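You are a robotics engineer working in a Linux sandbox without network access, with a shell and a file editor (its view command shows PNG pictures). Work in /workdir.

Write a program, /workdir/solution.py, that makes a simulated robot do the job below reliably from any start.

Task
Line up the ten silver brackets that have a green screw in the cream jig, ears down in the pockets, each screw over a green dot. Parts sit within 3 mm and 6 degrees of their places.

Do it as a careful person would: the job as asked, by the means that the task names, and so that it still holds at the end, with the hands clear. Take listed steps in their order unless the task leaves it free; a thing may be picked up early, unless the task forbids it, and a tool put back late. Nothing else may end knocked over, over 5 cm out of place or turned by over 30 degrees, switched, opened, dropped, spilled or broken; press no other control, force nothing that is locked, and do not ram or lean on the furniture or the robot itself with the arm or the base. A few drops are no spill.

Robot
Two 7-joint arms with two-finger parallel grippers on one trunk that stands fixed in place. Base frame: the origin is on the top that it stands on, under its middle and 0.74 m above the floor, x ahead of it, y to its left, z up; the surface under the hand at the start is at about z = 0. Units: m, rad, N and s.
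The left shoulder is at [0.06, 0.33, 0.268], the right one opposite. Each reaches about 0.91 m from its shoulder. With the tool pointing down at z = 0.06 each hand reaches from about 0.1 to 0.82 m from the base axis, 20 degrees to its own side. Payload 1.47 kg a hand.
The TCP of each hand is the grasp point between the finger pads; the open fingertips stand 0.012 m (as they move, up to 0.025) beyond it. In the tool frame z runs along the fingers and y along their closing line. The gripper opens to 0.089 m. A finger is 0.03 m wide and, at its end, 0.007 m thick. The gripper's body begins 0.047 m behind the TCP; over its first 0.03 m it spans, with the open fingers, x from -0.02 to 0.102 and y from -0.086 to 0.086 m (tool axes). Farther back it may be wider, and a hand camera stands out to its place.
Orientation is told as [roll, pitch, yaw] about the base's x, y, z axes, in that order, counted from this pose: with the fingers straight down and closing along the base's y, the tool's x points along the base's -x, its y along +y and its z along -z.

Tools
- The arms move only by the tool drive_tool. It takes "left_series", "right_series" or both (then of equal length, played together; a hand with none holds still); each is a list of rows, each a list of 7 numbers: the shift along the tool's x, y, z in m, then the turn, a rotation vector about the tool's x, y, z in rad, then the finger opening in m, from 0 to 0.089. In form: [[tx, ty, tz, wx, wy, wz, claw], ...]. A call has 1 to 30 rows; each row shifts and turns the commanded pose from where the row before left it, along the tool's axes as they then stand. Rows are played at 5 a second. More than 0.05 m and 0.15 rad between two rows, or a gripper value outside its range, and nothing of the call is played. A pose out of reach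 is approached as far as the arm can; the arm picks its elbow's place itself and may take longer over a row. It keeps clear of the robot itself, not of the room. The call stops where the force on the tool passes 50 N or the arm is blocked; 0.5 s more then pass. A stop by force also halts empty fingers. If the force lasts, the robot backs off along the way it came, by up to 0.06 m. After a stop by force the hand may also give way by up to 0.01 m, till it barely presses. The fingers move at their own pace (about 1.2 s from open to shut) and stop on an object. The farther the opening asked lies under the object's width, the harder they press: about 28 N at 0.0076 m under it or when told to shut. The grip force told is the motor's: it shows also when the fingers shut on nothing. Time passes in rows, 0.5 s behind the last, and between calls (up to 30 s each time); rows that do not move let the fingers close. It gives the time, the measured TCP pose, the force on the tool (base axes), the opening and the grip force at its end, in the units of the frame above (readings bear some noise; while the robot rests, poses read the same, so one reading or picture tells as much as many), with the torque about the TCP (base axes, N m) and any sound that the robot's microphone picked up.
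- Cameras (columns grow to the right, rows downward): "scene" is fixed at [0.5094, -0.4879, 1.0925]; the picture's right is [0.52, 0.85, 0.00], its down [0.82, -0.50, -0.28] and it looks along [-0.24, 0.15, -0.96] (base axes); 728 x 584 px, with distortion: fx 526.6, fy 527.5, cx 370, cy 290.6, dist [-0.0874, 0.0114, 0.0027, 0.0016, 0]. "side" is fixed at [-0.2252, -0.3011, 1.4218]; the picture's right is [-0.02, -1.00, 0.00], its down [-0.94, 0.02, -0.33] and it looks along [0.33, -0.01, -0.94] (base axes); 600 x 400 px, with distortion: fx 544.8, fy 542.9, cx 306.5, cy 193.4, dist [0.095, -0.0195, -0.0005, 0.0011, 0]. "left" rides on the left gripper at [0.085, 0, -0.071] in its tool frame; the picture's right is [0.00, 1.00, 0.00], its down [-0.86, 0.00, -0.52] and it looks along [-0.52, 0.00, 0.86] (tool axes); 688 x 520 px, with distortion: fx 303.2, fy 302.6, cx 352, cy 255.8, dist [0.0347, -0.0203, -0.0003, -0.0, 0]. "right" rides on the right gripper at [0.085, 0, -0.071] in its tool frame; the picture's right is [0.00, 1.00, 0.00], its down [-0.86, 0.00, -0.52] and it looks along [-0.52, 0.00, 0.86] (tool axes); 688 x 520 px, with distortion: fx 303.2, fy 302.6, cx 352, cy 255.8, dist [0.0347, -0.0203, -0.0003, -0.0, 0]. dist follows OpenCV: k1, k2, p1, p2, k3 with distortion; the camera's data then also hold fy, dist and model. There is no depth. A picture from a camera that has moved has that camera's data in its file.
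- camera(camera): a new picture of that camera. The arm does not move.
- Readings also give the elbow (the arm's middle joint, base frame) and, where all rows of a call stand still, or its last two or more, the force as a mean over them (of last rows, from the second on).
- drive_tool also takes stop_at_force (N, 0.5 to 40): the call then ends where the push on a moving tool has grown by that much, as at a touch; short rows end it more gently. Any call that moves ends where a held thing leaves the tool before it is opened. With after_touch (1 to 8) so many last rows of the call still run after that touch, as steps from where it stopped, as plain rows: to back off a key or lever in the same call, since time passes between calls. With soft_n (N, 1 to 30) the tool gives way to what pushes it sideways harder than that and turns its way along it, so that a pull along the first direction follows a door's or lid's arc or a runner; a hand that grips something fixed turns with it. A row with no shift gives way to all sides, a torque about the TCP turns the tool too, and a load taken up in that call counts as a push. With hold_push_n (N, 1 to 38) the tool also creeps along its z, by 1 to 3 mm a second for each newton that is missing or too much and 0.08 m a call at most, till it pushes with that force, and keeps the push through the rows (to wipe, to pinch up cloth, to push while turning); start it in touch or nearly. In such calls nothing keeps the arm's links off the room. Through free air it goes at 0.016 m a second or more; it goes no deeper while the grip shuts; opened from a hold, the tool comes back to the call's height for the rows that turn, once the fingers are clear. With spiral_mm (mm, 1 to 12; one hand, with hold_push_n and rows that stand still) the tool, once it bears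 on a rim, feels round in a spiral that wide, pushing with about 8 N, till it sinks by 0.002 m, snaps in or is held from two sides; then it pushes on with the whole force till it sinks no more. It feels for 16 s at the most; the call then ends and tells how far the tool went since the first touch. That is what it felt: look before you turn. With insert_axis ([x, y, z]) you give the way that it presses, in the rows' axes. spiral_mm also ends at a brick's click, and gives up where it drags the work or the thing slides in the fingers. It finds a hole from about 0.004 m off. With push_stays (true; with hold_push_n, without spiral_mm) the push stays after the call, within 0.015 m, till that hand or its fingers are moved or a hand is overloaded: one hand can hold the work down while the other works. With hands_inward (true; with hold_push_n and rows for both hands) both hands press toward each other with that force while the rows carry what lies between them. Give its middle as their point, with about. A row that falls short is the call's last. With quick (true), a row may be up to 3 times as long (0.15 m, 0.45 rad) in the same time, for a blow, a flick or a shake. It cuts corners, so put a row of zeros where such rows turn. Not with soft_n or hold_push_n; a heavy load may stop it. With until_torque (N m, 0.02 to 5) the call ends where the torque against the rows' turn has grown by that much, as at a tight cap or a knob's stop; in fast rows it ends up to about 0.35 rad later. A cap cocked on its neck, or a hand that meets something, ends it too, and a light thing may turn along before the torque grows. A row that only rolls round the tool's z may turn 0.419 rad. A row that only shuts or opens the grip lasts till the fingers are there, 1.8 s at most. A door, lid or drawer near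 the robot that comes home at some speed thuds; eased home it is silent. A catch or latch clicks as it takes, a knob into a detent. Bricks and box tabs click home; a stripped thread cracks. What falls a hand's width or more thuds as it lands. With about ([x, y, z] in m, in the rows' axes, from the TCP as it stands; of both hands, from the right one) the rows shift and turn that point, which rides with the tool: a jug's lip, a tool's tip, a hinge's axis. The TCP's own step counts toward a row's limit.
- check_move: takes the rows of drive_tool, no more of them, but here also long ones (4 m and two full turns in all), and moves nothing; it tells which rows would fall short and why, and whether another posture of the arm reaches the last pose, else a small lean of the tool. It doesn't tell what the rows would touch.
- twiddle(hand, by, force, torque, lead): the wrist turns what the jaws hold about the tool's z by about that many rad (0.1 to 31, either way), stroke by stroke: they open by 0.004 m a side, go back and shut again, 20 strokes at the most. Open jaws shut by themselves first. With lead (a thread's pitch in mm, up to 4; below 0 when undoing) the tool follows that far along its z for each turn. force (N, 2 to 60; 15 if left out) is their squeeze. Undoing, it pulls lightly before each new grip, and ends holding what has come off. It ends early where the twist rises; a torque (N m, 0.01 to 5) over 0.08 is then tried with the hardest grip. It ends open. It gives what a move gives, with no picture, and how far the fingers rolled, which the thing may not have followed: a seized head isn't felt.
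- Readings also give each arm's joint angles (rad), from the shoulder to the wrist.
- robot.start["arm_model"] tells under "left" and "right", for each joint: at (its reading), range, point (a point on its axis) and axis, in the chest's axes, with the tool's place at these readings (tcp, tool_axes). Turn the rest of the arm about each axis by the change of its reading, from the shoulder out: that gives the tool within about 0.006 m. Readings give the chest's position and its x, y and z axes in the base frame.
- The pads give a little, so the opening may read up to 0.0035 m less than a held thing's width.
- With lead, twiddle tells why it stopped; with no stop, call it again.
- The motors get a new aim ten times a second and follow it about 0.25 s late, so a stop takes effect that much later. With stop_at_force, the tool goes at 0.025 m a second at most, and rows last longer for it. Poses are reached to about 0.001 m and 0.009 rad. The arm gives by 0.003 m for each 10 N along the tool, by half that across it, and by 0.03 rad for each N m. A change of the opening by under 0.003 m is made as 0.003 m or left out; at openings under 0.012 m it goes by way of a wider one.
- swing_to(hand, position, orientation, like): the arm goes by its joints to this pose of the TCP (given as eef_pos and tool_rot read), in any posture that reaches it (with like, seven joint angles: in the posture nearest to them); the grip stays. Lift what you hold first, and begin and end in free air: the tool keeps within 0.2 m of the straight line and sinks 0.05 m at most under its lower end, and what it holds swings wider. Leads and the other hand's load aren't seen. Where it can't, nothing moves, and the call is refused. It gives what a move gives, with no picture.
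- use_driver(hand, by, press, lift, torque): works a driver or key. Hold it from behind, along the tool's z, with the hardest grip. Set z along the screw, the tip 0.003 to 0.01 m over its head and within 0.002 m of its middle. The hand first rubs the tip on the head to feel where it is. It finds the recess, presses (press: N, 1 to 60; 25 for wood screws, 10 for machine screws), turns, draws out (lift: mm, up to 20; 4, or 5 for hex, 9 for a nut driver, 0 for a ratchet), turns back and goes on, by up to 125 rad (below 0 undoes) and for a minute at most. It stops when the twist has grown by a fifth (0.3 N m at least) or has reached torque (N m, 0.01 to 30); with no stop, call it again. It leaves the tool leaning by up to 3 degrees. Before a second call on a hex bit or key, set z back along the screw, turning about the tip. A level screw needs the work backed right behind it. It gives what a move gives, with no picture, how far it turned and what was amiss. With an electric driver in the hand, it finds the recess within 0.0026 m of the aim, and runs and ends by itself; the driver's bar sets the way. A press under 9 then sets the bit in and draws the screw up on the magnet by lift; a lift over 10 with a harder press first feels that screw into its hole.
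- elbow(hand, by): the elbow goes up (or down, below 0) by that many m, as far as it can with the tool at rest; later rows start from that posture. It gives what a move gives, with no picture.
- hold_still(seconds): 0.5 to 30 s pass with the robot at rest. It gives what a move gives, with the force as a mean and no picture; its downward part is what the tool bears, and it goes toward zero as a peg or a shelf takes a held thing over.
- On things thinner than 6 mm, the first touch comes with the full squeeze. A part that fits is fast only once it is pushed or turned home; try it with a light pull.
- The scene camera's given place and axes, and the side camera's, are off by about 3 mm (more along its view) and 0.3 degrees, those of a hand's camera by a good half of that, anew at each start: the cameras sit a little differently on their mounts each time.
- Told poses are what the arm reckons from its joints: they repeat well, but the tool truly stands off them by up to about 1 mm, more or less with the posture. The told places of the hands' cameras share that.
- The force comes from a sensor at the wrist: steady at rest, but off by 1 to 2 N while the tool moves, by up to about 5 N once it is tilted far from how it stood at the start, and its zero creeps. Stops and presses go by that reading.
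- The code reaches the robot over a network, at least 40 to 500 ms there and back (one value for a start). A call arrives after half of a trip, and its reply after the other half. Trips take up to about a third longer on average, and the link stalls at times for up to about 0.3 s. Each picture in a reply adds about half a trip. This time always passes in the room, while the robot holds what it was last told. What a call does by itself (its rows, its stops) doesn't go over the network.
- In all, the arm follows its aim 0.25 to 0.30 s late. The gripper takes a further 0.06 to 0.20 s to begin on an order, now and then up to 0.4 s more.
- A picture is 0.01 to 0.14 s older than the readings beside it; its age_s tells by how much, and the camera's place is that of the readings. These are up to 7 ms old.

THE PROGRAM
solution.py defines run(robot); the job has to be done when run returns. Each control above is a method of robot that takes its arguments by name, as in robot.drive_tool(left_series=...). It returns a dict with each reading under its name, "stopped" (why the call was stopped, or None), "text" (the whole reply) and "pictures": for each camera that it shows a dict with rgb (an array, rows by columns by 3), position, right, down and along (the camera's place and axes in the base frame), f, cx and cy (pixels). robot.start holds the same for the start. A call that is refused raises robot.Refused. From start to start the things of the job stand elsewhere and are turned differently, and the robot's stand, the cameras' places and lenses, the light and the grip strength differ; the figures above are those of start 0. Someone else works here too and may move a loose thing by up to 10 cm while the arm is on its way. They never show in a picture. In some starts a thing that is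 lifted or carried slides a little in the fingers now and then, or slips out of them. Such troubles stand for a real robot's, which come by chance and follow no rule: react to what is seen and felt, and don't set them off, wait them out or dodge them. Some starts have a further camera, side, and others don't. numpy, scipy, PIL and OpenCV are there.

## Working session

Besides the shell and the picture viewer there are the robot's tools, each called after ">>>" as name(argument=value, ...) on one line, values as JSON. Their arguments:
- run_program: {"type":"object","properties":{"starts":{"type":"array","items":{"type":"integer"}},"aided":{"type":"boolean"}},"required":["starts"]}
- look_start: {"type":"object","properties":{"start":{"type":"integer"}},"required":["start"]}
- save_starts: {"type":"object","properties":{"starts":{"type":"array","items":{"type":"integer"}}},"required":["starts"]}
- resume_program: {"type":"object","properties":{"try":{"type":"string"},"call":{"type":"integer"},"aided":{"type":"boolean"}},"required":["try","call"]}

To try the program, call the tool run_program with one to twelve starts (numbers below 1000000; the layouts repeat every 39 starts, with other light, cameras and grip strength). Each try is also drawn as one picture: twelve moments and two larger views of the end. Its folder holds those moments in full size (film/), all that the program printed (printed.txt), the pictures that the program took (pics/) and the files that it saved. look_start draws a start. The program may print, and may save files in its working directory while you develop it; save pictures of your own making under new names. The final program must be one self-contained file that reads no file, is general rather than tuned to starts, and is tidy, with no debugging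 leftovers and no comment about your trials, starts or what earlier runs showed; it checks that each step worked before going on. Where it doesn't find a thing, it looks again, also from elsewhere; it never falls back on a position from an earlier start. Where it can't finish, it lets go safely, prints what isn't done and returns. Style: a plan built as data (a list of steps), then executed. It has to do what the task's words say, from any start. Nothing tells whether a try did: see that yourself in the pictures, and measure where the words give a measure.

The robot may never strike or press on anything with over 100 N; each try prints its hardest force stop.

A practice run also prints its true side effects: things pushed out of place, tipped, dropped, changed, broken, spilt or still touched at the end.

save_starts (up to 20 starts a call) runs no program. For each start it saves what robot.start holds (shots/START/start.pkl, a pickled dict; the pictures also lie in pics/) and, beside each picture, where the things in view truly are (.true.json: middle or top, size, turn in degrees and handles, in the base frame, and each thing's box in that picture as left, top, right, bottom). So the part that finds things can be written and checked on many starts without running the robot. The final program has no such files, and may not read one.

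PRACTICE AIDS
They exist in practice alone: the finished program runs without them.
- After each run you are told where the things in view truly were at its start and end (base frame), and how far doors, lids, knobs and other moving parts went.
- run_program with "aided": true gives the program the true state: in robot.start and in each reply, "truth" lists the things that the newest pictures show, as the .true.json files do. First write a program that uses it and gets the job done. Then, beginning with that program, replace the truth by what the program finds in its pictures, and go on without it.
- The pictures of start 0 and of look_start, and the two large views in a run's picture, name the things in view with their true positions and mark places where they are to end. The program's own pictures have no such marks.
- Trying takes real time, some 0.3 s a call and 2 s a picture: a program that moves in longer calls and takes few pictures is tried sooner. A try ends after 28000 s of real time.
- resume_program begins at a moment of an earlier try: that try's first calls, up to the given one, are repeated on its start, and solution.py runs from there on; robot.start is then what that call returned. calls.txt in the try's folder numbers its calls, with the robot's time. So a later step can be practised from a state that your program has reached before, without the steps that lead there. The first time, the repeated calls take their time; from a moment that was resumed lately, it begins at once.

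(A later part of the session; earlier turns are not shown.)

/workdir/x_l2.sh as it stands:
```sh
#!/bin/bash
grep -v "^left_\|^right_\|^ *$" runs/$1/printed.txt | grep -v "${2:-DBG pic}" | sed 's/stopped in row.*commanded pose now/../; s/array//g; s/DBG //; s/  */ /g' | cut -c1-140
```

>>> run_program(starts=[10,17,18,19,20,21,22,23])

```text
start 10: the program ran to its end; ended at 567 s after 365 calls; force stops 0; side effects: none; picture: runs/015_start10/film.png
truly, at the start (base frame, m): zinc bracket middle [0.042, 0.226, 0.01], turned -180.0 degrees; zinc bracket middle [0.346, 0.306, 0.01], turned -99.0 degrees; zinc bracket middle [0.474, 0.234, 0.01], turned -157.0 degrees; zinc bracket middle [0.102, 0.117, 0.01], turned 75.0 degrees; zinc bracket middle [0.398, -0.013, 0.01], turned -85.0 degrees; zinc bracket middle [0.398, -0.167, 0.01], turned 64.0 degrees; zinc bracket middle [0.193, -0.369, 0.01], turned -15.0 degrees; zinc bracket middle [0.42, -0.401, 0.01], turned 160.0 degrees; zinc bracket middle [0.093, -0.17, 0.01], turned 30.0 degrees; zinc bracket middle [0.324, -0.533, 0.01], turned 25.0 degrees; leaflet middle [0.591, -0.048, 0.133], turned -89.0 degrees; bare zinc bracket middle [0.405, -0.307, 0.01], turned 171.0 degrees; bare zinc bracket middle [0.405, 0.108, 0.01], turned 3.0 degrees
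truly, at the end (base frame, m): zinc bracket middle [0.249, 0.004, 0.018], turned 0.0 degrees; zinc bracket middle [0.249, 0.044, 0.018], turned 0.0 degrees; zinc bracket middle [0.249, 0.084, 0.018], turned 0.0 degrees; zinc bracket middle [0.25, 0.123, 0.018], turned 0.0 degrees; zinc bracket middle [0.249, -0.237, 0.018], turned 0.0 degrees; zinc bracket middle [0.25, -0.196, 0.018], turned 0.0 degrees; zinc bracket middle [0.251, -0.118, 0.018], turned 0.0 degrees; zinc bracket middle [0.25, -0.077, 0.018], turned 1.0 degrees; zinc bracket middle [0.251, -0.157, 0.018], turned 0.0 degrees; zinc bracket middle [0.25, -0.037, 0.018], turned 0.0 degrees; socket face middle [0.255, 0.393, 0.009], turned 5.0 degrees
0 0.9 [0.343 0.304] [0.249 0.044 0.008] [ 0.  0. -0.]
DBG pic 50 521.8
DBG hover 0.9 [ 3.448e-01  3.056e-01 -3.000e-04] -99.4 0.0027 0.0 True
DBG grip 0.0001 0.0671 26.3 [-0.6, 0.1, 0.5]
DBG pic 51 536.7
DBG held 0.73 [-0.1 -0.1  4.3] [ 0.  0. -0.]
DBG down 0.0016 False [2.0, -0.1, 0.0] 0.0671
DBG pic 52 545.9
DBG seat 0.64 [-0.6  0.6  0.3] 0.003 0.98
DBG pic 53 549.3
DBG seat 0.62 [ 0.3 -0.5 -0.2] 0.003 1.0
DBG seat 0.68 [-0.8  0.4  0.5] 0.006 0.98
DBG seat 0.79 [-0.7 -0.   0.2] 0.006 0.97
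DBG seat 0.81 [-0.8 -0.3  0.1] 0.004 0.98
DBG seat 0.9 [-0.1 -0.6  0.1] 0.0 0.98
DBG pic 54 554.2
DBG seat 0.55 [ 0.9 -0.3  0.5] 0.029 0.55
DBG seat 0.68 [ 1.1 -0.2 -1. ] 0.001 0.97
DBG seat 0.85 [ 1.5 -0.5 -0.4] 0.0 0.99
DBG seat 0.88 [ 1.6 -0.8 -0.2] 0.005 0.99
DBG seat 0.85 [ 0.5  0.  -0.1] 0.013 0.94
DBG pic 55 559.1
DBG seat 0.9 [ 0.4 -0.3  0.2] 0.003 0.89
All ten brackets lie in their pockets.

start 17: the program ran to its end; ended at 680 s after 404 calls; force stops 0; side effects: none; picture: runs/015_start17/film.png
truly, at the start (base frame, m): zinc bracket middle [0.591, -0.037, 0.01], turned 105.0 degrees; zinc bracket middle [0.161, -0.15, 0.01], turned 99.0 degrees; zinc bracket middle [0.253, -0.053, 0.01], turned -85.0 degrees; zinc bracket middle [0.401, -0.114, 0.01], turned -152.0 degrees; zinc bracket middle [0.451, -0.328, 0.01], turned 16.0 degrees; zinc bracket middle [0.14, -0.489, 0.01], turned 136.0 degrees; zinc bracket middle [0.302, -0.657, 0.01], turned -170.0 degrees; zinc bracket middle [0.443, -0.429, 0.01], turned -127.0 degrees; zinc bracket middle [0.125, -0.639, 0.01], turned 68.0 degrees; zinc bracket middle [0.444, -0.775, 0.01], turned -116.0 degrees; socket face middle [0.305, 0.043, 0.009], turned 5.0 degrees; wall plate middle [0.43, 0.158, 0.021], turned -90.0 degrees; bare zinc bracket middle [0.455, -0.242, 0.01], turned 3.0 degrees; tinned contact middle [0.28, 0.133, 0.015], turned 0.0 degrees; tinned contact middle [0.28, 0.163, 0.015], turned 0.0 degrees; brass contact middle [0.28, 0.193, 0.015], turned 0.0 degrees
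truly, at the end (base frame, m): zinc bracket middle [0.299, -0.227, 0.018], turned 0.0 degrees; zinc bracket middle [0.299, -0.386, 0.018], turned 0.0 degrees; zinc bracket middle [0.299, -0.306, 0.018], turned 0.0 degrees; zinc bracket middle [0.299, -0.347, 0.018], turned 0.0 degrees; zinc bracket middle [0.3, -0.546, 0.018], turned 0.0 degrees; zinc bracket middle [0.3, -0.507, 0.018], turned -1.0 degrees; zinc bracket middle [0.299, -0.467, 0.018], turned 0.0 degrees; zinc bracket middle [0.299, -0.587, 0.018], turned 0.0 degrees; zinc bracket middle [0.3, -0.428, 0.018], turned 0.0 degrees; zinc bracket middle [0.3, -0.266, 0.018], turned 0.0 degrees
.004 0.02
DBG seat 0.57 [ 1.2 -5.1  3.1] 0.006 0.1
DBG seat 0.57 [ 1.2 -4.8  1.9] 0.024 0.77
DBG pic 58 594.4
DBG seat 0.93 [ 1.6 -1.1  0.3] 0.004 0.97
DBG seat 0.69 [ 1.6 -0.5  0.9] 0.006 0.02
DBG pic 59 598.1
DBG seat 0.86 [-0.9 -1.   0. ] 0.0 0.93
DBG pic 60 603.1
DBG seat 0.92 [ 3.7 -1.   0.1] 0.011 0.45
DBG lost [ 0.298 -0.546  0.008] 0 603.1
DBG pic 61 610.6
DBG pic 62 618.6
DBG pic 63 623.2
DBG found 3 0.73 (array([ 0.3016, -0.5461,  0.0175]), array([ 0., -0.,  0.]))
DBG 623.2 right 1 0.066 [0. 0. 1.] 15.0 0.7 [ 0.302 -0.546] [ 0.298 -0.546  0.008] [ 0.  0. -0.]
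DBG pic 64 653.0
DBG hover 0.83 [ 0.3016 -0.5462  0.0074] 0.3 0.0001 0.0 True
DBG grip 0.0 0.0673 26.8 [-2.9, 0.9, 0.6]
DBG pic 65 664.0
DBG held 0.73 [ 0.1 -0.2 -0.2] [-0. -0. -0.]
DBG down 0.0004 False [0.1, -0.2, -0.1] 0.0673
DBG pic 66 674.0
DBG seat 0.9 [0.2 0.1 0.6] 0.002 0.46
All ten brackets lie in their pockets.

start 18: the program ran to its end; ended at 642 s after 348 calls; force stops 0; side effects: none; picture: runs/015_start18/film.png
truly, at the start (base frame, m): zinc bracket middle [0.079, 0.158, 0.01], turned -96.0 degrees; zinc bracket middle [0.255, 0.285, 0.01], turned -81.0 degrees; zinc bracket middle [0.418, 0.365, 0.01], turned 26.0 degrees; zinc bracket middle [0.502, 0.216, 0.01], turned -5.0 degrees; zinc bracket middle [0.424, 0.021, 0.01], turned -176.0 degrees; zinc bracket middle [0.389, -0.139, 0.01], turned -31.0 degrees; zinc bracket middle [0.41, -0.227, 0.01], turned -10.0 degrees; zinc bracket middle [0.427, -0.476, 0.01], turned -93.0 degrees; zinc bracket middle [0.289, -0.377, 0.01], turned 56.0 degrees; zinc bracket middle [0.27, -0.512, 0.01], turned 7.0 degrees; bare zinc bracket middle [0.405, 0.108, 0.01], turned 3.0 degrees; leaflet middle [0.589, -0.057, 0.133], turned -90.0 degrees; bare zinc bracket middle [0.405, -0.307, 0.01], turned 171.0 degrees; socket face middle [0.255, 0.393, 0.009], turned 5.0 degrees; wall plate middle [0.38, 0.508, 0.021], turned -90.0 degrees; tinned contact middle [0.23, 0.483, 0.015], turned 0.0 degrees
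truly, at the end (base frame, m): zinc bracket middle [0.25, 0.083, 0.018], turned 0.0 degrees; zinc bracket middle [0.25, 0.043, 0.018], turned 0.0 degrees; zinc bracket middle [0.25, -0.036, 0.018], turned 0.0 degrees; zinc bracket middle [0.25, 0.003, 0.018], turned 0.0 degrees; zinc bracket middle [0.249, 0.123, 0.018], turned 0.0 degrees; zinc bracket middle [0.25, -0.236, 0.018], turned 0.0 degrees; zinc bracket middle [0.25, -0.196, 0.018], turned 0.0 degrees; zinc bracket middle [0.25, -0.076, 0.018], turned 0.0 degrees; zinc bracket middle [0.25, -0.157, 0.018], turned 0.0 degrees; zinc bracket middle [0.249, -0.117, 0.018], turned 0.0 degrees; socket face middle [0.255, 0.393, 0.009], turned 5.0 degrees
0007] 25.8 0.0018 0.0 True
DBG grip 0.0003 0.0672 28.1 [0.0, 0.0, 0.4]
DBG pic 46 593.0
DBG held 0.75 [0.6 0.  3.4] [0. 0. 0.]
DBG down 0.0008 False [0.2, -0.4, 3.1] 0.0672
DBG pic 47 605.2
DBG seat 0.92 [0.5 0.3 0.4] 0.001 -0.0
DBG pic 48 612.4
DBG seat 0.65 [ 1.7 -2.4 -2. ] 0.015 0.88
DBG seat 0.85 [ 0.9 -0.9 -0.3] 0.001 0.9
DBG seat 0.92 [ 0.7 -0.2  1.1] 0.008 0.91
DBG seat 0.9 [ 0.2 -0.4  0.3] 0.007 0.9
DBG pic 49 617.6
DBG seat 0.0 [0. 0. 0.] 0.0 0.78
DBG seat 0.92 [1.  0.2 0.1] 0.0 0.9
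DBG seat 0.94 [0.3 0.  0.4] 0.006 0.88
DBG pic 50 622.6
DBG seat 0.0 [0. 0. 0.] 0.0 -0.01
DBG seat 0.87 [-0.6  0.2 -0.1] 0.001 0.89
DBG seat 0.97 [0.3 0.5 0.3] 0.001 0.88
DBG pic 51 627.1
DBG seat 0.0 [0. 0. 0.] 0.0 0.0
DBG seat 0.87 [-0.2  0.5 -0.1] 0.001 0.89
DBG seat 0.97 [-0.2  0.2  0.2] 0.005 0.88
DBG pic 52 631.5
DBG seat 0.96 [-0.4  0.6 -0.2] 0.003 0.88
All ten brackets lie in their pockets.

start 19: the program ran to its end; ended at 450 s after 308 calls; force stops 0; side effects: none; picture: runs/015_start19/film.png
truly, at the start (base frame, m): zinc bracket middle [0.186, 0.373, 0.01], turned -57.0 degrees; zinc bracket middle [0.447, 0.278, 0.01], turned -168.0 degrees; zinc bracket middle [0.458, 0.404, 0.01], turned 12.0 degrees; zinc bracket middle [0.175, 0.175, 0.01], turned -134.0 degrees; zinc bracket middle [0.439, 0.019, 0.01], turned 100.0 degrees; zinc bracket middle [0.452, -0.097, 0.01], turned -179.0 degrees; zinc bracket middle [0.462, -0.187, 0.01], turned -10.0 degrees; zinc bracket middle [0.413, -0.367, 0.01], turned -30.0 degrees; zinc bracket middle [0.189, -0.278, 0.01], turned 133.0 degrees; zinc bracket middle [0.156, -0.071, 0.01], turned -5.0 degrees; bare zinc bracket middle [0.455, -0.257, 0.01], turned 171.0 degrees; leaflet middle [0.646, -0.02, 0.133], turned -90.0 degrees; bare zinc bracket middle [0.455, 0.158, 0.01], turned 3.0 degrees; socket face middle [0.305, 0.443, 0.009], turned 5.0 degrees
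truly, at the end (base frame, m): zinc bracket middle [0.3, 0.054, 0.018], turned 0.0 degrees; zinc bracket middle [0.3, 0.093, 0.018], turned 0.0 degrees; zinc bracket middle [0.299, 0.013, 0.018], turned 0.0 degrees; zinc bracket middle [0.3, 0.134, 0.018], turned 0.0 degrees; zinc bracket middle [0.3, 0.173, 0.018], turned 0.0 degrees; zinc bracket middle [0.3, -0.147, 0.018], turned 0.0 degrees; zinc bracket middle [0.3, -0.107, 0.018], turned 0.0 degrees; zinc bracket middle [0.3, -0.026, 0.018], turned 0.0 degrees; zinc bracket middle [0.3, -0.068, 0.018], turned 0.0 degrees; zinc bracket middle [0.299, -0.186, 0.018], turned 0.0 degrees
drv stop [-0.3  0.6 -0.4] [-0.1 -0.1  0. ] stopped in row 10 (left hand): the force on the tool changed by as much as was asked; the commanded pose now l [0.0, -0.5, -0.3] 0.0672
DBG down 0.0004 True [0.0, -0.5, -0.3] 0.0672
DBG pic 42 423.5
DBG seat 0.84 [-0.4 -0.   0.3] 0.002 0.01
DBG pic 43 429.8
DBG seat 0.57 [-0.6  7.3  4.6] 0.008 0.91
DBG seat 0.6 [-0.7  2.8  3. ] 0.0 0.9
DBG seat 0.68 [0.4 0.  0.5] 0.005 0.92
DBG seat 0.77 [-0.6 -0.2  0.6] 0.002 0.92
DBG seat 0.73 [ 0.3 -0.7  0.1] 0.0 0.91
DBG seat 0.83 [ 0.2 -0.5  0.5] 0.002 0.93
DBG seat 0.91 [-0.  -0.   0.5] 0.008 0.94
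DBG seat 0.89 [-0.  -0.4  0.3] 0.001 0.94
DBG pic 44 436.6
DBG seat 0.0 [0. 0. 0.] 0.0 -0.01
DBG seat 0.86 [ 0.4 -0.2  0.1] 0.002 0.92
DBG seat 0.95 [ 0.4 -1.   0.4] 0.0 0.93
DBG pic 45 440.1
DBG seat 0.83 [-0.9 -0.   0.1] 0.001 0.93
DBG seat 0.97 [-0.2 -0.3  0.6] 0.0 0.91
All ten brackets lie in their pockets.

start 20: the program ran to its end; ended at 507 s after 330 calls; force stops 0; side effects: none; picture: runs/015_start20/film.png
truly, at the start (base frame, m): zinc bracket middle [0.176, 0.277, 0.01], turned 146.0 degrees; zinc bracket middle [0.41, 0.281, 0.01], turned 117.0 degrees; zinc bracket middle [0.496, 0.306, 0.01], turned -102.0 degrees; zinc bracket middle [0.416, 0.173, 0.01], turned 9.0 degrees; zinc bracket middle [0.418, -0.101, 0.01], turned -44.0 degrees; zinc bracket middle [0.119, -0.06, 0.01], turned -92.0 degrees; zinc bracket middle [0.346, -0.462, 0.01], turned -23.0 degrees; zinc bracket middle [0.487, -0.398, 0.01], turned 136.0 degrees; zinc bracket middle [0.507, -0.208, 0.01], turned -85.0 degrees; zinc bracket middle [0.184, -0.345, 0.01], turned -86.0 degrees; bare zinc bracket middle [0.455, -0.307, 0.01], turned 171.0 degrees; bare zinc bracket middle [0.455, 0.108, 0.01], turned 3.0 degrees; leaflet middle [0.642, -0.031, 0.133], turned -90.0 degrees; socket face middle [0.305, 0.393, 0.009], turned 5.0 degrees; wall plate middle [0.43, 0.508, 0.021], turned -90.0 degrees; tinned contact middle [0.28, 0.483, 0.015], turned 0.0 degrees
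truly, at the end (base frame, m): zinc bracket middle [0.3, 0.083, 0.018], turned -1.0 degrees; zinc bracket middle [0.301, 0.004, 0.018], turned 0.0 degrees; zinc bracket middle [0.3, 0.044, 0.018], turned 0.0 degrees; zinc bracket middle [0.299, 0.123, 0.018], turned 0.0 degrees; zinc bracket middle [0.299, -0.237, 0.018], turned 0.0 degrees; zinc bracket middle [0.3, -0.196, 0.018], turned 0.0 degrees; zinc bracket middle [0.299, -0.036, 0.018], turned 0.0 degrees; zinc bracket middle [0.3, -0.077, 0.018], turned 0.0 degrees; zinc bracket middle [0.3, -0.157, 0.018], turned 0.0 degrees; zinc bracket middle [0.301, -0.116, 0.018], turned 0.0 degrees
7.2 0.0008 0.0 True
DBG grip 0.0002 0.0672 26.8 [0.1, -0.1, 0.4]
DBG pic 44 466.9
DBG held 0.76 [-1.1  0.1  1.2] [0. 0. 0.]
DBG down 0.0005 False [0.0, 0.0, 0.0] 0.0672
DBG pic 45 476.9
DBG seat 0.92 [0.6 0.1 0.8] 0.001 0.0
DBG pic 46 482.0
DBG seat 0.66 [ 1.2 -1.6 -1.9] 0.011 0.91
DBG seat 0.8 [-0.1  0.1 -0.4] 0.003 0.92
DBG seat 0.92 [ 0.1 -0.7 -0.1] 0.01 0.92
DBG seat 0.9 [-1.  -0.2  0.2] 0.004 0.93
DBG pic 47 486.2
DBG seat 0.0 [ 0. -0.  0.] 0.0 0.82
DBG seat 0.9 [-0.4  0.2  0.5] 0.003 0.93
DBG seat 0.95 [0.6 0.4 0.5] 0.001 0.91
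DBG pic 48 490.5
DBG seat 0.0 [0. 0. 0.] 0.0 0.0
DBG seat 0.88 [1.2 0.7 0.1] 0.001 0.92
DBG seat 0.96 [ 0.2 -0.5  0.5] 0.001 0.9
DBG pic 49 494.6
DBG seat 0.0 [-0.  0.  0.] 0.0 -0.01
DBG seat 0.9 [0.3 0.2 0.4] 0.007 0.92
DBG seat 0.93 [-0.  -0.3  0.6] 0.001 0.9
DBG pic 50 499.3
DBG seat 0.94 [-0.3 -0.8  0.4] 0.002 0.89
All ten brackets lie in their pockets.

start 21: the program ran to its end; ended at 459 s after 330 calls; force stops 0; side effects: none; picture: runs/015_start21/film.png
truly, at the start (base frame, m): zinc bracket middle [0.152, -0.03, 0.01], turned 117.0 degrees; zinc bracket middle [0.142, 0.13, 0.01], turned 76.0 degrees; zinc bracket middle [0.469, 0.339, 0.01], turned 5.0 degrees; zinc bracket middle [0.243, 0.281, 0.01], turned 92.0 degrees; zinc bracket middle [0.422, 0.04, 0.01], turned 78.0 degrees; zinc bracket middle [0.441, -0.084, 0.01], turned -40.0 degrees; zinc bracket middle [0.469, -0.171, 0.01], turned 4.0 degrees; zinc bracket middle [0.577, -0.322, 0.01], turned -53.0 degrees; zinc bracket middle [0.26, -0.363, 0.01], turned 118.0 degrees; zinc bracket middle [0.176, -0.18, 0.01], turned -17.0 degrees; bare zinc bracket middle [0.455, 0.158, 0.01], turned 3.0 degrees; bare zinc bracket middle [0.455, -0.257, 0.01], turned 171.0 degrees; leaflet middle [0.648, 0.027, 0.133], turned -89.0 degrees; socket face middle [0.305, 0.443, 0.009], turned 5.0 degrees
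truly, at the end (base frame, m): zinc bracket middle [0.3, -0.187, 0.018], turned 0.0 degrees; zinc bracket middle [0.299, 0.173, 0.018], turned 0.0 degrees; zinc bracket middle [0.3, 0.093, 0.018], turned 0.0 degrees; zinc bracket middle [0.299, 0.132, 0.018], turned 0.0 degrees; zinc bracket middle [0.3, 0.054, 0.018], turned 0.0 degrees; zinc bracket middle [0.3, -0.147, 0.018], turned 0.0 degrees; zinc bracket middle [0.299, -0.067, 0.018], turned 0.0 degrees; zinc bracket middle [0.299, 0.014, 0.018], turned 0.0 degrees; zinc bracket middle [0.299, -0.027, 0.018], turned 0.0 degrees; zinc bracket middle [0.299, -0.108, 0.018], turned 0.0 degrees
  0.4] 0.002 0.0
DBG 406.7 right 6 0.066 [0. 0. 1.] 0.0 0.6 [ 0.419 -0.017] [0.3   0.053 0.008] [ 0.  0. -0.]
DBG pic 43 420.5
DBG hover 0.93 [ 0.4189 -0.017   0.0009] 77.3 0.0011 0.0 True
DBG grip 0.0005 0.0672 26.2 [0.2, -0.3, 0.9]
DBG pic 44 432.2
DBG held 0.7 [-0.4 -0.1  3.5] [-0.  0. -0.]
DBG down 0.0008 False [0.1, -0.1, 1.0] 0.0672
DBG pic 45 440.4
DBG seat 0.89 [-0.1  0.7  0.5] 0.004 0.02
DBG pic 46 444.4
DBG seat 0.92 [0.7 0.3 0.1] 0.008 1.0
DBG seat 0.95 [0.7 0.3 0.4] 0.003 0.45
DBG seat 0.92 [-0.  -1.   0.6] 0.001 0.07
DBG seat 0.85 [ 0.3 -0.2  0.7] 0.005 0.02
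DBG seat 0.69 [0.  0.4 0.4] 0.002 0.02
DBG pic 47 449.4
DBG seat 0.87 [-0.6  0.8  0.1] 0.001 1.0
DBG seat 0.95 [-0.1  0.6  0.4] 0.003 0.27
DBG seat 0.92 [ 0.3 -0.5  0.5] 0.004 0.03
DBG seat 0.77 [-0.1 -1.1  0.6] 0.003 0.02
DBG pic 48 453.5
DBG seat 0.87 [-0.7 -0.3  0.3] 0.001 0.99
All ten brackets lie in their pockets.

start 22: the program ran to its end; ended at 613 s after 355 calls; force stops 0; side effects: none; picture: runs/015_start22/film.png
truly, at the start (base frame, m): zinc bracket middle [0.125, 0.199, 0.01], turned -119.0 degrees; zinc bracket middle [0.14, -0.104, 0.01], turned -98.0 degrees; zinc bracket middle [0.355, 0.235, 0.01], turned 145.0 degrees; zinc bracket middle [0.625, 0.217, 0.01], turned 29.0 degrees; zinc bracket middle [0.457, -0.039, 0.01], turned -21.0 degrees; zinc bracket middle [0.472, -0.128, 0.01], turned 179.0 degrees; zinc bracket middle [0.452, -0.256, 0.01], turned 20.0 degrees; zinc bracket middle [0.547, -0.415, 0.01], turned 92.0 degrees; zinc bracket middle [0.4, -0.554, 0.01], turned 92.0 degrees; zinc bracket middle [0.218, -0.381, 0.01], turned -154.0 degrees; bare zinc bracket middle [0.455, -0.357, 0.01], turned 171.0 degrees; bare zinc bracket middle [0.455, 0.058, 0.01], turned 3.0 degrees; leaflet middle [0.639, -0.107, 0.133], turned -90.0 degrees; socket face middle [0.305, 0.343, 0.009], turned 5.0 degrees; wall plate middle [0.43, 0.458, 0.021], turned -90.0 degrees
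truly, at the end (base frame, m): zinc bracket middle [0.301, 0.034, 0.018], turned 0.0 degrees; zinc bracket middle [0.3, -0.168, 0.018], turned 0.0 degrees; zinc bracket middle [0.299, 0.074, 0.018], turned 0.0 degrees; zinc bracket middle [0.299, -0.006, 0.018], turned 0.0 degrees; zinc bracket middle [0.3, -0.286, 0.018], turned 0.0 degrees; zinc bracket middle [0.3, -0.247, 0.018], turned 0.0 degrees; zinc bracket middle [0.299, -0.207, 0.018], turned 0.0 degrees; zinc bracket middle [0.299, -0.086, 0.018], turned 0.0 degrees; zinc bracket middle [0.301, -0.047, 0.018], turned 0.0 degrees; zinc bracket middle [0.3, -0.126, 0.018], turned 0.0 degrees; socket face middle [0.305, 0.343, 0.009], turned 5.0 degrees
0.  0. -0.]
DBG pic 43 551.4
DBG hover 0.89 [6.243e-01 2.177e-01 3.000e-04] 28.3 0.0012 0.0 True
DBG grip 0.0003 0.0677 27.9 [0.0, -0.1, 1.4]
DBG pic 44 571.4
DBG held 0.83 [0.2 0.  1.9] [ 0.  0. -0.]
DBG down 0.0003 False [0.9, -1.7, 0.2] 0.0677
DBG pic 45 582.9
DBG seat 0.65 [-0.5  0.2 -0.1] 0.003 0.93
DBG pic 46 587.7
DBG seat 0.62 [-0.2  1.4  0.7] 0.004 0.93
DBG seat 0.78 [ 1.6 -0.6  0.1] 0.002 0.93
DBG seat 0.77 [-0.6  0.7  0.3] 0.002 0.93
DBG seat 0.85 [ 1.   0.3 -0.3] 0.003 0.94
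DBG seat 0.84 [-0.2  0.  -0.1] 0.008 0.93
DBG pic 47 594.5
DBG seat 0.0 [0. 0. 0.] 0.0 -0.05
DBG seat 0.9 [ 1.3 -1.2 -0.1] 0.002 0.94
DBG seat 0.91 [ 0.9 -0.1 -0.1] 0.003 0.93
DBG pic 48 599.4
DBG seat 0.0 [0. 0. 0.] 0.0 -0.04
DBG seat 0.91 [ 0.9 -0.4 -0.6] 0.003 0.94
DBG seat 0.91 [ 0.7 -0.4 -0.4] 0.003 0.9
DBG pic 49 603.6
DBG seat 0.96 [ 2.  -0.2 -0.4] 0.001 0.89
All ten brackets lie in their pockets.

start 23: the program ran to its end; ended at 443 s after 337 calls; force stops 0; side effects: none; picture: runs/015_start23/film.png
truly, at the start (base frame, m): zinc bracket middle [0.093, 0.055, 0.01], turned -84.0 degrees; zinc bracket middle [0.418, 0.456, 0.01], turned 172.0 degrees; zinc bracket middle [0.488, 0.322, 0.01], turned -151.0 degrees; zinc bracket middle [0.468, 0.223, 0.01], turned -166.0 degrees; zinc bracket middle [0.205, 0.28, 0.01], turned 68.0 degrees; zinc bracket middle [0.142, -0.17, 0.01], turned 5.0 degrees; zinc bracket middle [0.426, -0.16, 0.01], turned 89.0 degrees; zinc bracket middle [0.518, -0.42, 0.01], turned -156.0 degrees; zinc bracket middle [0.167, -0.299, 0.01], turned 111.0 degrees; zinc bracket middle [0.304, -0.402, 0.01], turned -163.0 degrees; bare zinc bracket middle [0.455, 0.158, 0.01], turned 3.0 degrees; bare zinc bracket middle [0.455, -0.257, 0.01], turned 171.0 degrees; leaflet middle [0.64, 0.008, 0.133], turned -89.0 degrees; socket face middle [0.305, 0.443, 0.009], turned 5.0 degrees
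truly, at the end (base frame, m): zinc bracket middle [0.3, 0.174, 0.018], turned 0.0 degrees; zinc bracket middle [0.3, 0.014, 0.018], turned 0.0 degrees; zinc bracket middle [0.3, 0.054, 0.018], turned 0.0 degrees; zinc bracket middle [0.3, 0.133, 0.018], turned 0.0 degrees; zinc bracket middle [0.3, 0.093, 0.018], turned 0.0 degrees; zinc bracket middle [0.3, -0.147, 0.018], turned 0.0 degrees; zinc bracket middle [0.299, -0.187, 0.018], turned 0.0 degrees; zinc bracket middle [0.3, -0.027, 0.018], turned 0.0 degrees; zinc bracket middle [0.3, -0.106, 0.018], turned 0.0 degrees; zinc bracket middle [0.3, -0.067, 0.018], turned 0.0 degrees
held 0.65 [0.7 0.2 6.8] [0. 0. 0.]
DBG drv stop [ 0.1 -1.2 -1.2] [ 0.2 -0.1  0.3] stopped in row 8 (left hand): the force on the tool changed by as much as was asked; the commanded pose now li [-0.9, 0.3, 0.7] 0.0673
DBG down 0.0012 True [-0.9, 0.3, 0.7] 0.0673
DBG pic 45 422.0
DBG seat 0.88 [0.3 0.3 0.4] 0.004 0.02
DBG pic 46 427.2
DBG seat 0.66 [ 0.1 -0.2 -0.2] 0.003 0.92
DBG seat 0.86 [ 0.1 -0.6  0.1] 0.003 0.94
DBG seat 0.94 [ 0.9 -0.1 -1. ] 0.002 0.94
DBG seat 0.9 [0.3 0.2 0.3] 0.0 0.94
DBG pic 47 431.1
DBG seat 0.0 [ 0. -0.  0.] 0.0 0.83
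DBG seat 0.92 [ 0.6 -0.   0.2] 0.004 0.94
DBG seat 0.95 [0.3 0.4 0.6] 0.008 0.94
DBG pic 48 434.5
DBG seat 0.0 [0. 0. 0.] 0.0 -0.01
DBG seat 0.86 [0.8 0.4 0.2] 0.001 0.92
DBG seat 0.93 [ 0.4 -0.7  0.5] 0.008 0.93
DBG pic 49 437.7
DBG seat 0.87 [-0.7 -0.3 -0.3] 0.0 0.93
DBG seat 0.91 [-0.  -0.1  0.1] 0.0 0.91
All ten brackets lie in their pockets.
```

```bash
cd /workdir; cp -r src /tmp/src_015; for s in 10 17 18 19 20 21 22 23; do echo "== $s"; ./x_l2.sh 015_start$s "DBG pic\|DBG seat\|DBG hover\|DBG grip\|DBG held\|DBG down\|DBG drv stop\|^DBG [0-9]" | cut -c1-170; done; cat x_log.py
```

```text
== 10
seat bracket 3 of 10: the bracket is no longer where it was seen
seat bracket 8 of 10: the bracket does not show in its pocket
lost [0.248 0.004 0.009] 0 431.4
found 3 0.74 (([0.2487, 0.0047, 0.018 ]), ([0., 0., 0.]))
All ten brackets lie in their pockets.
== 17
swing right True [ 2.38 -1.14 -1.68 2.04 -1.21 1.28 -1.59] [ 2.19 -1.18 -1.58 2.25 -1.27 1.32 -1.22] [ 2.19 -1.14 -1.6 2.26 -1.24 1.28 -1.24
seat bracket 10 of 10: the bracket left the fingers on the way
lost [ 0.457 -0.148 0.046] 52 508.9
found 3 0.79 (([ 0.4722, -0.1371, 0.0102]), ([ 0., -0., 52.]))
lost [ 0.298 -0.546 0.008] 0 603.1
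found 3 0.73 (([ 0.3016, -0.5461, 0.0175]), ([ 0., -0., 0.]))
All ten brackets lie in their pockets.
== 18
seat bracket 5 of 10: the bracket does not show clearly where it was seen
lost [0.42 0.008 0.01 ] -177 290.9
found 3 0.24 (([0.4248, 0.0185, 0.0141]), ([ 111., -1., -176.]))
All ten brackets lie in their pockets.
== 19
All ten brackets lie in their pockets.
== 20
seat bracket 8 of 10: the bracket is no longer where it was seen
All ten brackets lie in their pockets.
== 21
seat bracket 7 of 10: the bracket is no longer where it was seen
All ten brackets lie in their pockets.
== 22
seat bracket 1 of 10: the bracket is no longer where it was seen
seat bracket 8 of 10: the bracket is no longer where it was seen
All ten brackets lie in their pockets.
== 23
All ten brackets lie in their pockets.
import sys,glob,re,pickle,numpy as np
for d in sorted(glob.glob(f'runs/{sys.argv[1]}_*')):
    print('==',d)
    for l in open(d+'/printed.txt'):
        l=l.rstrip()
        if not l or re.match(r'DBG (pic|hover|grip|held|down|seat|\d)|left_|right_',l) or 'changed by as much' in l: continue
        print('  ',l[:230])
```

View /workdir/runs/015_start17/film.png

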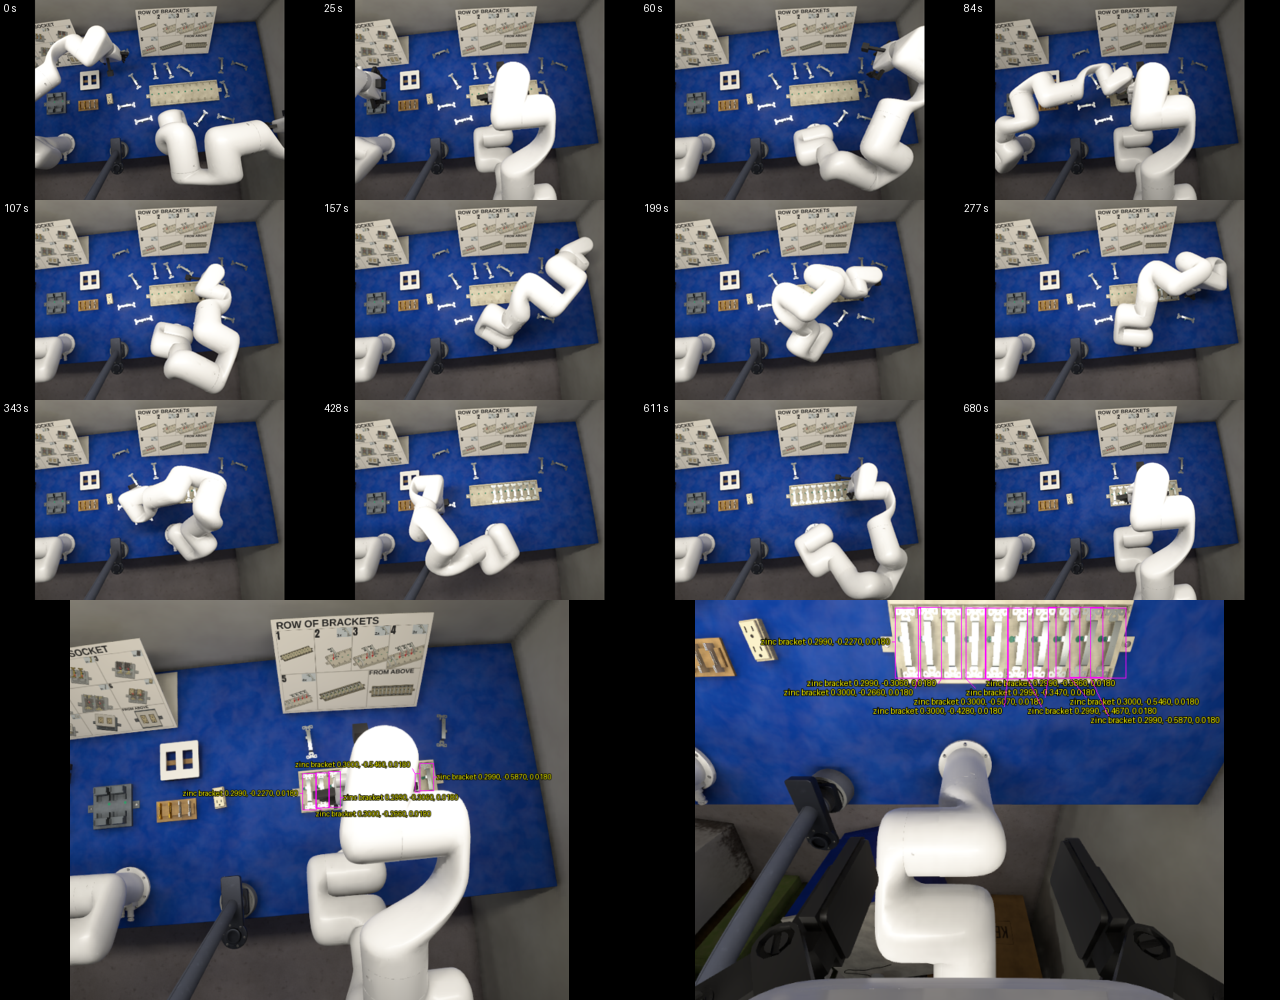

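```bash
cd /workdir; ./x_l2.sh 015_start10 "XXX" | grep -B12 -A8 "does not show in its"; echo; ./x_l2.sh 015_start18 "XXX" | grep -B4 -A12 "does not show clearly"; echo;  ./x_l2.sh 015_start22 "XXX" | grep -B3 -A5 "no longer"; cat x_dd.py; cat x_v.py | head -40
```

```text
down -0.0001 True [-0.4, 0.5, 0.8] 0.0671
pic 40 393.4
seat 0.78 [ 0.2 -0. 0.4] 0.004 0.03
393.4 left 6 0.066 [0. 0. 1.] -30.0 12.5 [0.043 0.23 ] [0.249 0.004 0.008] [ 0. 0. -0.]
pic 41 403.1
hover 0.89 [0.0416 0.2261 0.0004] -179.9 0.0039 0.0 True
grip 0.0004 0.0671 27.9 [-0.5, 0.9, 1.1]
pic 42 421.3
held 0.61 [-1. -0.1 1. ] [ 0. -0. -0.]
down 0.0004 False [0.8, -0.2, 3.4] 0.0671
pic 43 431.4
seat 0.53 [-0.3 2.2 0.5] 0.002 0.96
seat bracket 8 of 10: the bracket does not show in its pocket
lost [0.248 0.004 0.009] 0 431.4
pic 44 437.1
pic 45 442.4
pic 46 449.9
found 3 0.74 (([0.2487, 0.0047, 0.018 ]), ([0., 0., 0.]))
449.9 left 8 0.066 [0. 0. 1.] 0.0 0.8 [0.473 0.239] [0.249 0.083 0.008] [ 0. 0. -0.]
pic 47 486.9
hover 0.92 [0.4726 0.2347 0.0005] -157.5 0.0048 0.0 True

seat 0.68 [-0.3 0.1 0.6] 0.002 0.92
268.1 left 9 0.066 [0. 0. 1.] 0.0 1.8 [0.42 0.008] [0.249 0.124 0.008] [0. 0. 0.]
pic 25 290.9
hover 0.52 [0.4199 0.0128 0.0108] -175.9 0.0051 0.01 True
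seat bracket 5 of 10: the bracket does not show clearly where it was seen
lost [0.42 0.008 0.01 ] -177 290.9
pic 26 297.2
pic 27 303.7
pic 28 309.0
found 3 0.24 (([0.4248, 0.0185, 0.0141]), ([ 111., -1., -176.]))
pic 29 347.4
347.4 right 4 0.066 [0. 0. 1.] 0.0 1.9 [ 0.427 -0.476] [ 0.249 -0.077 0.008] [ 0. 0. -0.]
pic 30 358.7
hover 0.94 [ 0.4272 -0.4762 0.0005] -92.8 0.0001 0.0 True
grip -0.0006 0.0672 27.6 [-0.4, -0.1, 1.2]
pic 31 375.7
held 0.55 [ 0.2 -0. 4.4] [-0. -0. 0.]

pic 12 107.4
107.4 right 0 0.066 [0. 0. 1.] 0.0 1.3 [ 0.14 -0.103] [ 0.299 -0.287 0.008] [ 0. 0. -0.]
pic 13 121.8
seat bracket 1 of 10: the bracket is no longer where it was seen
121.8 right 0 0.066 [0. 0. 1.] 0.0 1.7 [ 0.457 -0.039] [ 0.299 -0.287 0.008] [ 0. 0. -0.]
pic 14 130.3
hover 0.89 [ 0.4574 -0.0387 0.0005] -21.4 0.0007 0.0 True
grip 0.0004 0.0677 26.1 [-0.5, -0.5, 0.9]
pic 15 149.8
--
seat 0.73 [ 0.1 -0.8 -1.4] 0.0 0.93
420.0 left 9 0.066 [0. 0. 1.] -15.0 1.6 [0.131 0.186] [0.3 0.074 0.008] [ 0. 0. -0.]
pic 35 443.3
seat bracket 8 of 10: the bracket is no longer where it was seen
pic 36 453.6
453.6 left 9 0.066 [0. 0. 1.] 0.0 0.7 [0.354 0.236] [0.3 0.074 0.008] [ 0. 0. -0.]
pic 37 462.7
hover 0.87 [0.3546 0.2362 0.0006] 144.7 0.0009 0.0 True
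grip 0.0003 0.0672 26.6 [-0.4, -0.1, 1.3]
from x_v import *
import re
np.set_printoptions(suppress=True,linewidth=200,precision=3)
def drops(d):
    vs,_,_=run_views(d); meta=pickle.load(open(f'runs/{d}/views.pkl','rb'))[0]; L=open(f'runs/{d}/printed.txt').read().split('\n'); out=[]
    jig=find_jig([v for v in vs[:14] if v.tool[2,3]>0.3]); seen=[]
    for i,l in enumerate(L):
        if l.startswith('DBG dropped'):
            x,y,z,yaw=map(float,re.findall(r'-?\d+\.?\d*(?:e[-+]\d+)?',l)[:4]); ids=[int(m.split()[2]) for m in L[i:] if m.startswith('DBG pic')][:3]
            T=meta[ids[-1]]['truth']; T=T['things'] if isinstance(T,dict) else T
            before=[t['centre'] for k in range(ids[0]) for t in (meta[k]['truth'] or [])]
            new=[t for k in ids for t in meta[k]['truth'] if t['name']=='zinc bracket' and not any(np.allclose(t['centre'],c,atol=0.0015) for c in before)]
            t=min(new,key=lambda t:np.hypot(t['centre'][0]-x,t['centre'][1]-y))
            out.append(dict(views=[vs[k] for k in ids],lost=flat_pose(x,y,0.045,np.radians(yaw)),truth=t,jig=jig,all=[u for k in ids for u in meta[k]['truth'] if u['name']=='zinc bracket']))
    return out
RUNS=['013_start11','013_start12','013_start13','013_start15']
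def crop(v,p,poses=(),r=130,k=1.2):
    c=v.project(np.array(p)); im=overlay(v,list(poses),k=2); im=cv2.copyMakeBorder(im,600,600,600,600,cv2.BORDER_CONSTANT)
    x,y=(c*2+600).astype(int); return cv2.resize(im[y-2*r:y+2*r,x-2*r:x+2*r],None,fx=k/2,fy=k/2,interpolation=cv2.INTER_AREA)
if __name__=='__main__':
    ims=[]
    for d in RUNS:
        for e in drops(d):
            t=e['truth']; print(d,e['lost'][:2,3],round(np.degrees(yaw_of(e['lost']))),{k:t[k] for k in t if k not in('name','box')})
            ims.append(crop(e['views'][1],t['centre'],r=110,k=1.3))
    save('t.png',np.vstack([np.hstack(ims[i:i+4]) for i in range(0,16,4)]))
from lib import *
from common import *
import pickle
def views_of(d):
    vs,told,mount=pickle.load(open(f'runs/{d}/views.pkl','rb')); out=[]
    for v in vs:
        v=View(**v); v.rgb=v.rgb.astype(np.float32)
        if v.hand: v.camera=v.tool@mount[v.hand]
        out.append(v)
    return out,told,mount
def ortho(v,T,hx,hy,res,z):
    X,Y=np.meshgrid(np.arange(-hx,hx+1e-9,res),np.arange(hy,-hy-1e-9,-res))
    px=v.project(apply(T,np.stack([X,Y,0*X+z],-1))).astype(np.float32)
    return np.clip(cv2.remap(v.rgb,px,None,cv2.INTER_CUBIC),0,255).astype(np.uint8)
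import glob
def run_views(d):
    """views of a run made with x_dbg.py"""
    vs,told,mount=pickle.load(open(f'runs/{d}/views.pkl','rb')); fs=[f for f in sorted(glob.glob(f'runs/{d}/pics/*.png'),key=lambda f:int(f.split('/')[-1].split('_')[0])) if '/000_' not in f]
    assert len(fs)>=len(vs),(len(fs),len(vs))
    out=[]
    for m,f in zip(vs,fs):
        v=View(cv2.imread(f)[...,::-1].astype(np.float32),m['camera'],m['matrix'],m['distortion'],m['hand'],m['tool'],m['opening'])
        if v.hand: v.camera=v.tool@mount[v.hand]
        S=[arm_spheres(h,m['posture'][h])[(SPHERE_LINK<=4)|(h!=v.hand)] for h in HANDS]
        v.cover(np.vstack(S+[MAST_SPHERES,BASE_SPHERES])); v.time=m['time']; v.file=f; out.append(v)
    return out,told,mount
def overlay(v,poses,box=None,k=2):
    im=cv2.resize(v.rgb.astype(np.uint8),None,fx=k,fy=k,interpolation=cv2.INTER_CUBIC)
    for B,col in zip(poses,[(255,0,0),(0,255,255),(255,255,0),(255,0,255)]*5):
        E=EDGES[in_sight(v,B,EDGES[:,0]),0]
        for p in v.project(apply(B,E)): cv2.circle(im,tuple(((p+0.5)*k-0.5).round().astype(int).tolist()),1,col,-1)
    if box: im=im[box[1]*k:box[3]*k,box[0]*k:box[2]*k]
    return im
```

```bash
cd /workdir; for k in hover held down; do echo $k; cat runs/015_*/printed.txt | grep "^DBG $k" | awk '{print $3}' | sort -n | awk '{a[NR]=$1} END{print NR, a[1],a[2],a[3],a[4],a[5],"med",a[int(NR/2)],"max",a[NR-2],a[NR-1],a[NR]}'; done; echo seat; for d in runs/015_*; do grep -A2 "^DBG down" $d/printed.txt | grep "^DBG seat"; done | awk '{print $3}' | sort -n | head -12 | tr '\n' ' '; echo; cat runs/015_*/printed.txt | grep "^DBG [0-9]" | sed 's/  */ /g' | awk '{print $5,$9, $10}' | sort | uniq -c | sort -k2,2 -k3,3n | awk '{print}' | tr '\n' ';'; echo; cat runs/015_*/printed.txt | grep "^DBG held" | sed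 's/  */ /g' | cut -c10- | awk '{print}' | sort -n | head -8
```

```text
hover
83 0.52 0.63 0.78 0.81 0.81 med 0.9 max 0.95 0.95 0.95
held
81 0.55 0.6 0.61 0.62 0.65 med 0.79 max 0.9 0.91 0.91
down
81 -0.0003 -0.0003 -0.0002 -0.0002 -0.0002 med 0.0003 max 0.0012 0.0015 0.0016
seat
0.53 0.59 0.59 0.6 0.64 0.64 0.65 0.65 0.65 0.65 0.68 0.68 
      1 0.0116 -15.0 3.0;      1 0.0116 -15.0 3.6;      1 0.0116 0.0 3.0;      2 0.0116 0.0 2.8;      1 0.066 -30.0 12.5;      1 0.066 -15.0 1.1;      1 0.066 -15.0 1.4;      1 0.066 -15.0 1.7;      1 0.066 -15.0 1.8;      1 0.066 -15.0 2.0;      1 0.066 -15.0 2.1;      1 0.066 -15.0 2.2;      1 0.066 -15.0 2.7;      1 0.066 -15.0 2.8;      1 0.066 -15.0 3.5;      4 0.066 -15.0 1.6;      1 0.066 0.0 0.5;      1 0.066 0.0 1.7;      1 0.066 0.0 1.9;      1 0.066 0.0 2.0;      1 0.066 0.0 2.1;      1 0.066 0.0 2.2;      1 0.066 0.0 5.0;      2 0.066 0.0 1.5;      2 0.066 0.0 1.6;      3 0.066 0.0 0.6;      3 0.066 0.0 0.7;      3 0.066 0.0 1.8;      4 0.066 0.0 1.3;      5 0.066 0.0 0.9;      5 0.066 0.0 1.1;      5 0.066 0.0 1.4;      6 0.066 0.0 0.8;      8 0.066 0.0 1.2;     12 0.066 0.0 1.0;      1 0.066 15.0 0.7;      1 0.066 15.0 1.5;      1 0.066 15.0 1.8;
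0.55 [ 0.2 -0. 4.4] [-0. -0. 0.]
0.6 [-0.3 -0.2 1.4] [-0. 0. 0.]
0.61 [-1. -0.1 1. ] [ 0. -0. -0.]
0.62 [-0.7 -0.1 0.5] [0. 0. 0.]
0.65 [-0.6 0. 0.8] [-0. 0. -0.]
0.65 [0.7 0.2 6.8] [0. 0. 0.]
0.66 [-0.7 -0.1 0.8] [ 0. 0. -0.]
0.68 [0. 0.1 1.3] [0. 0. 0.]
```

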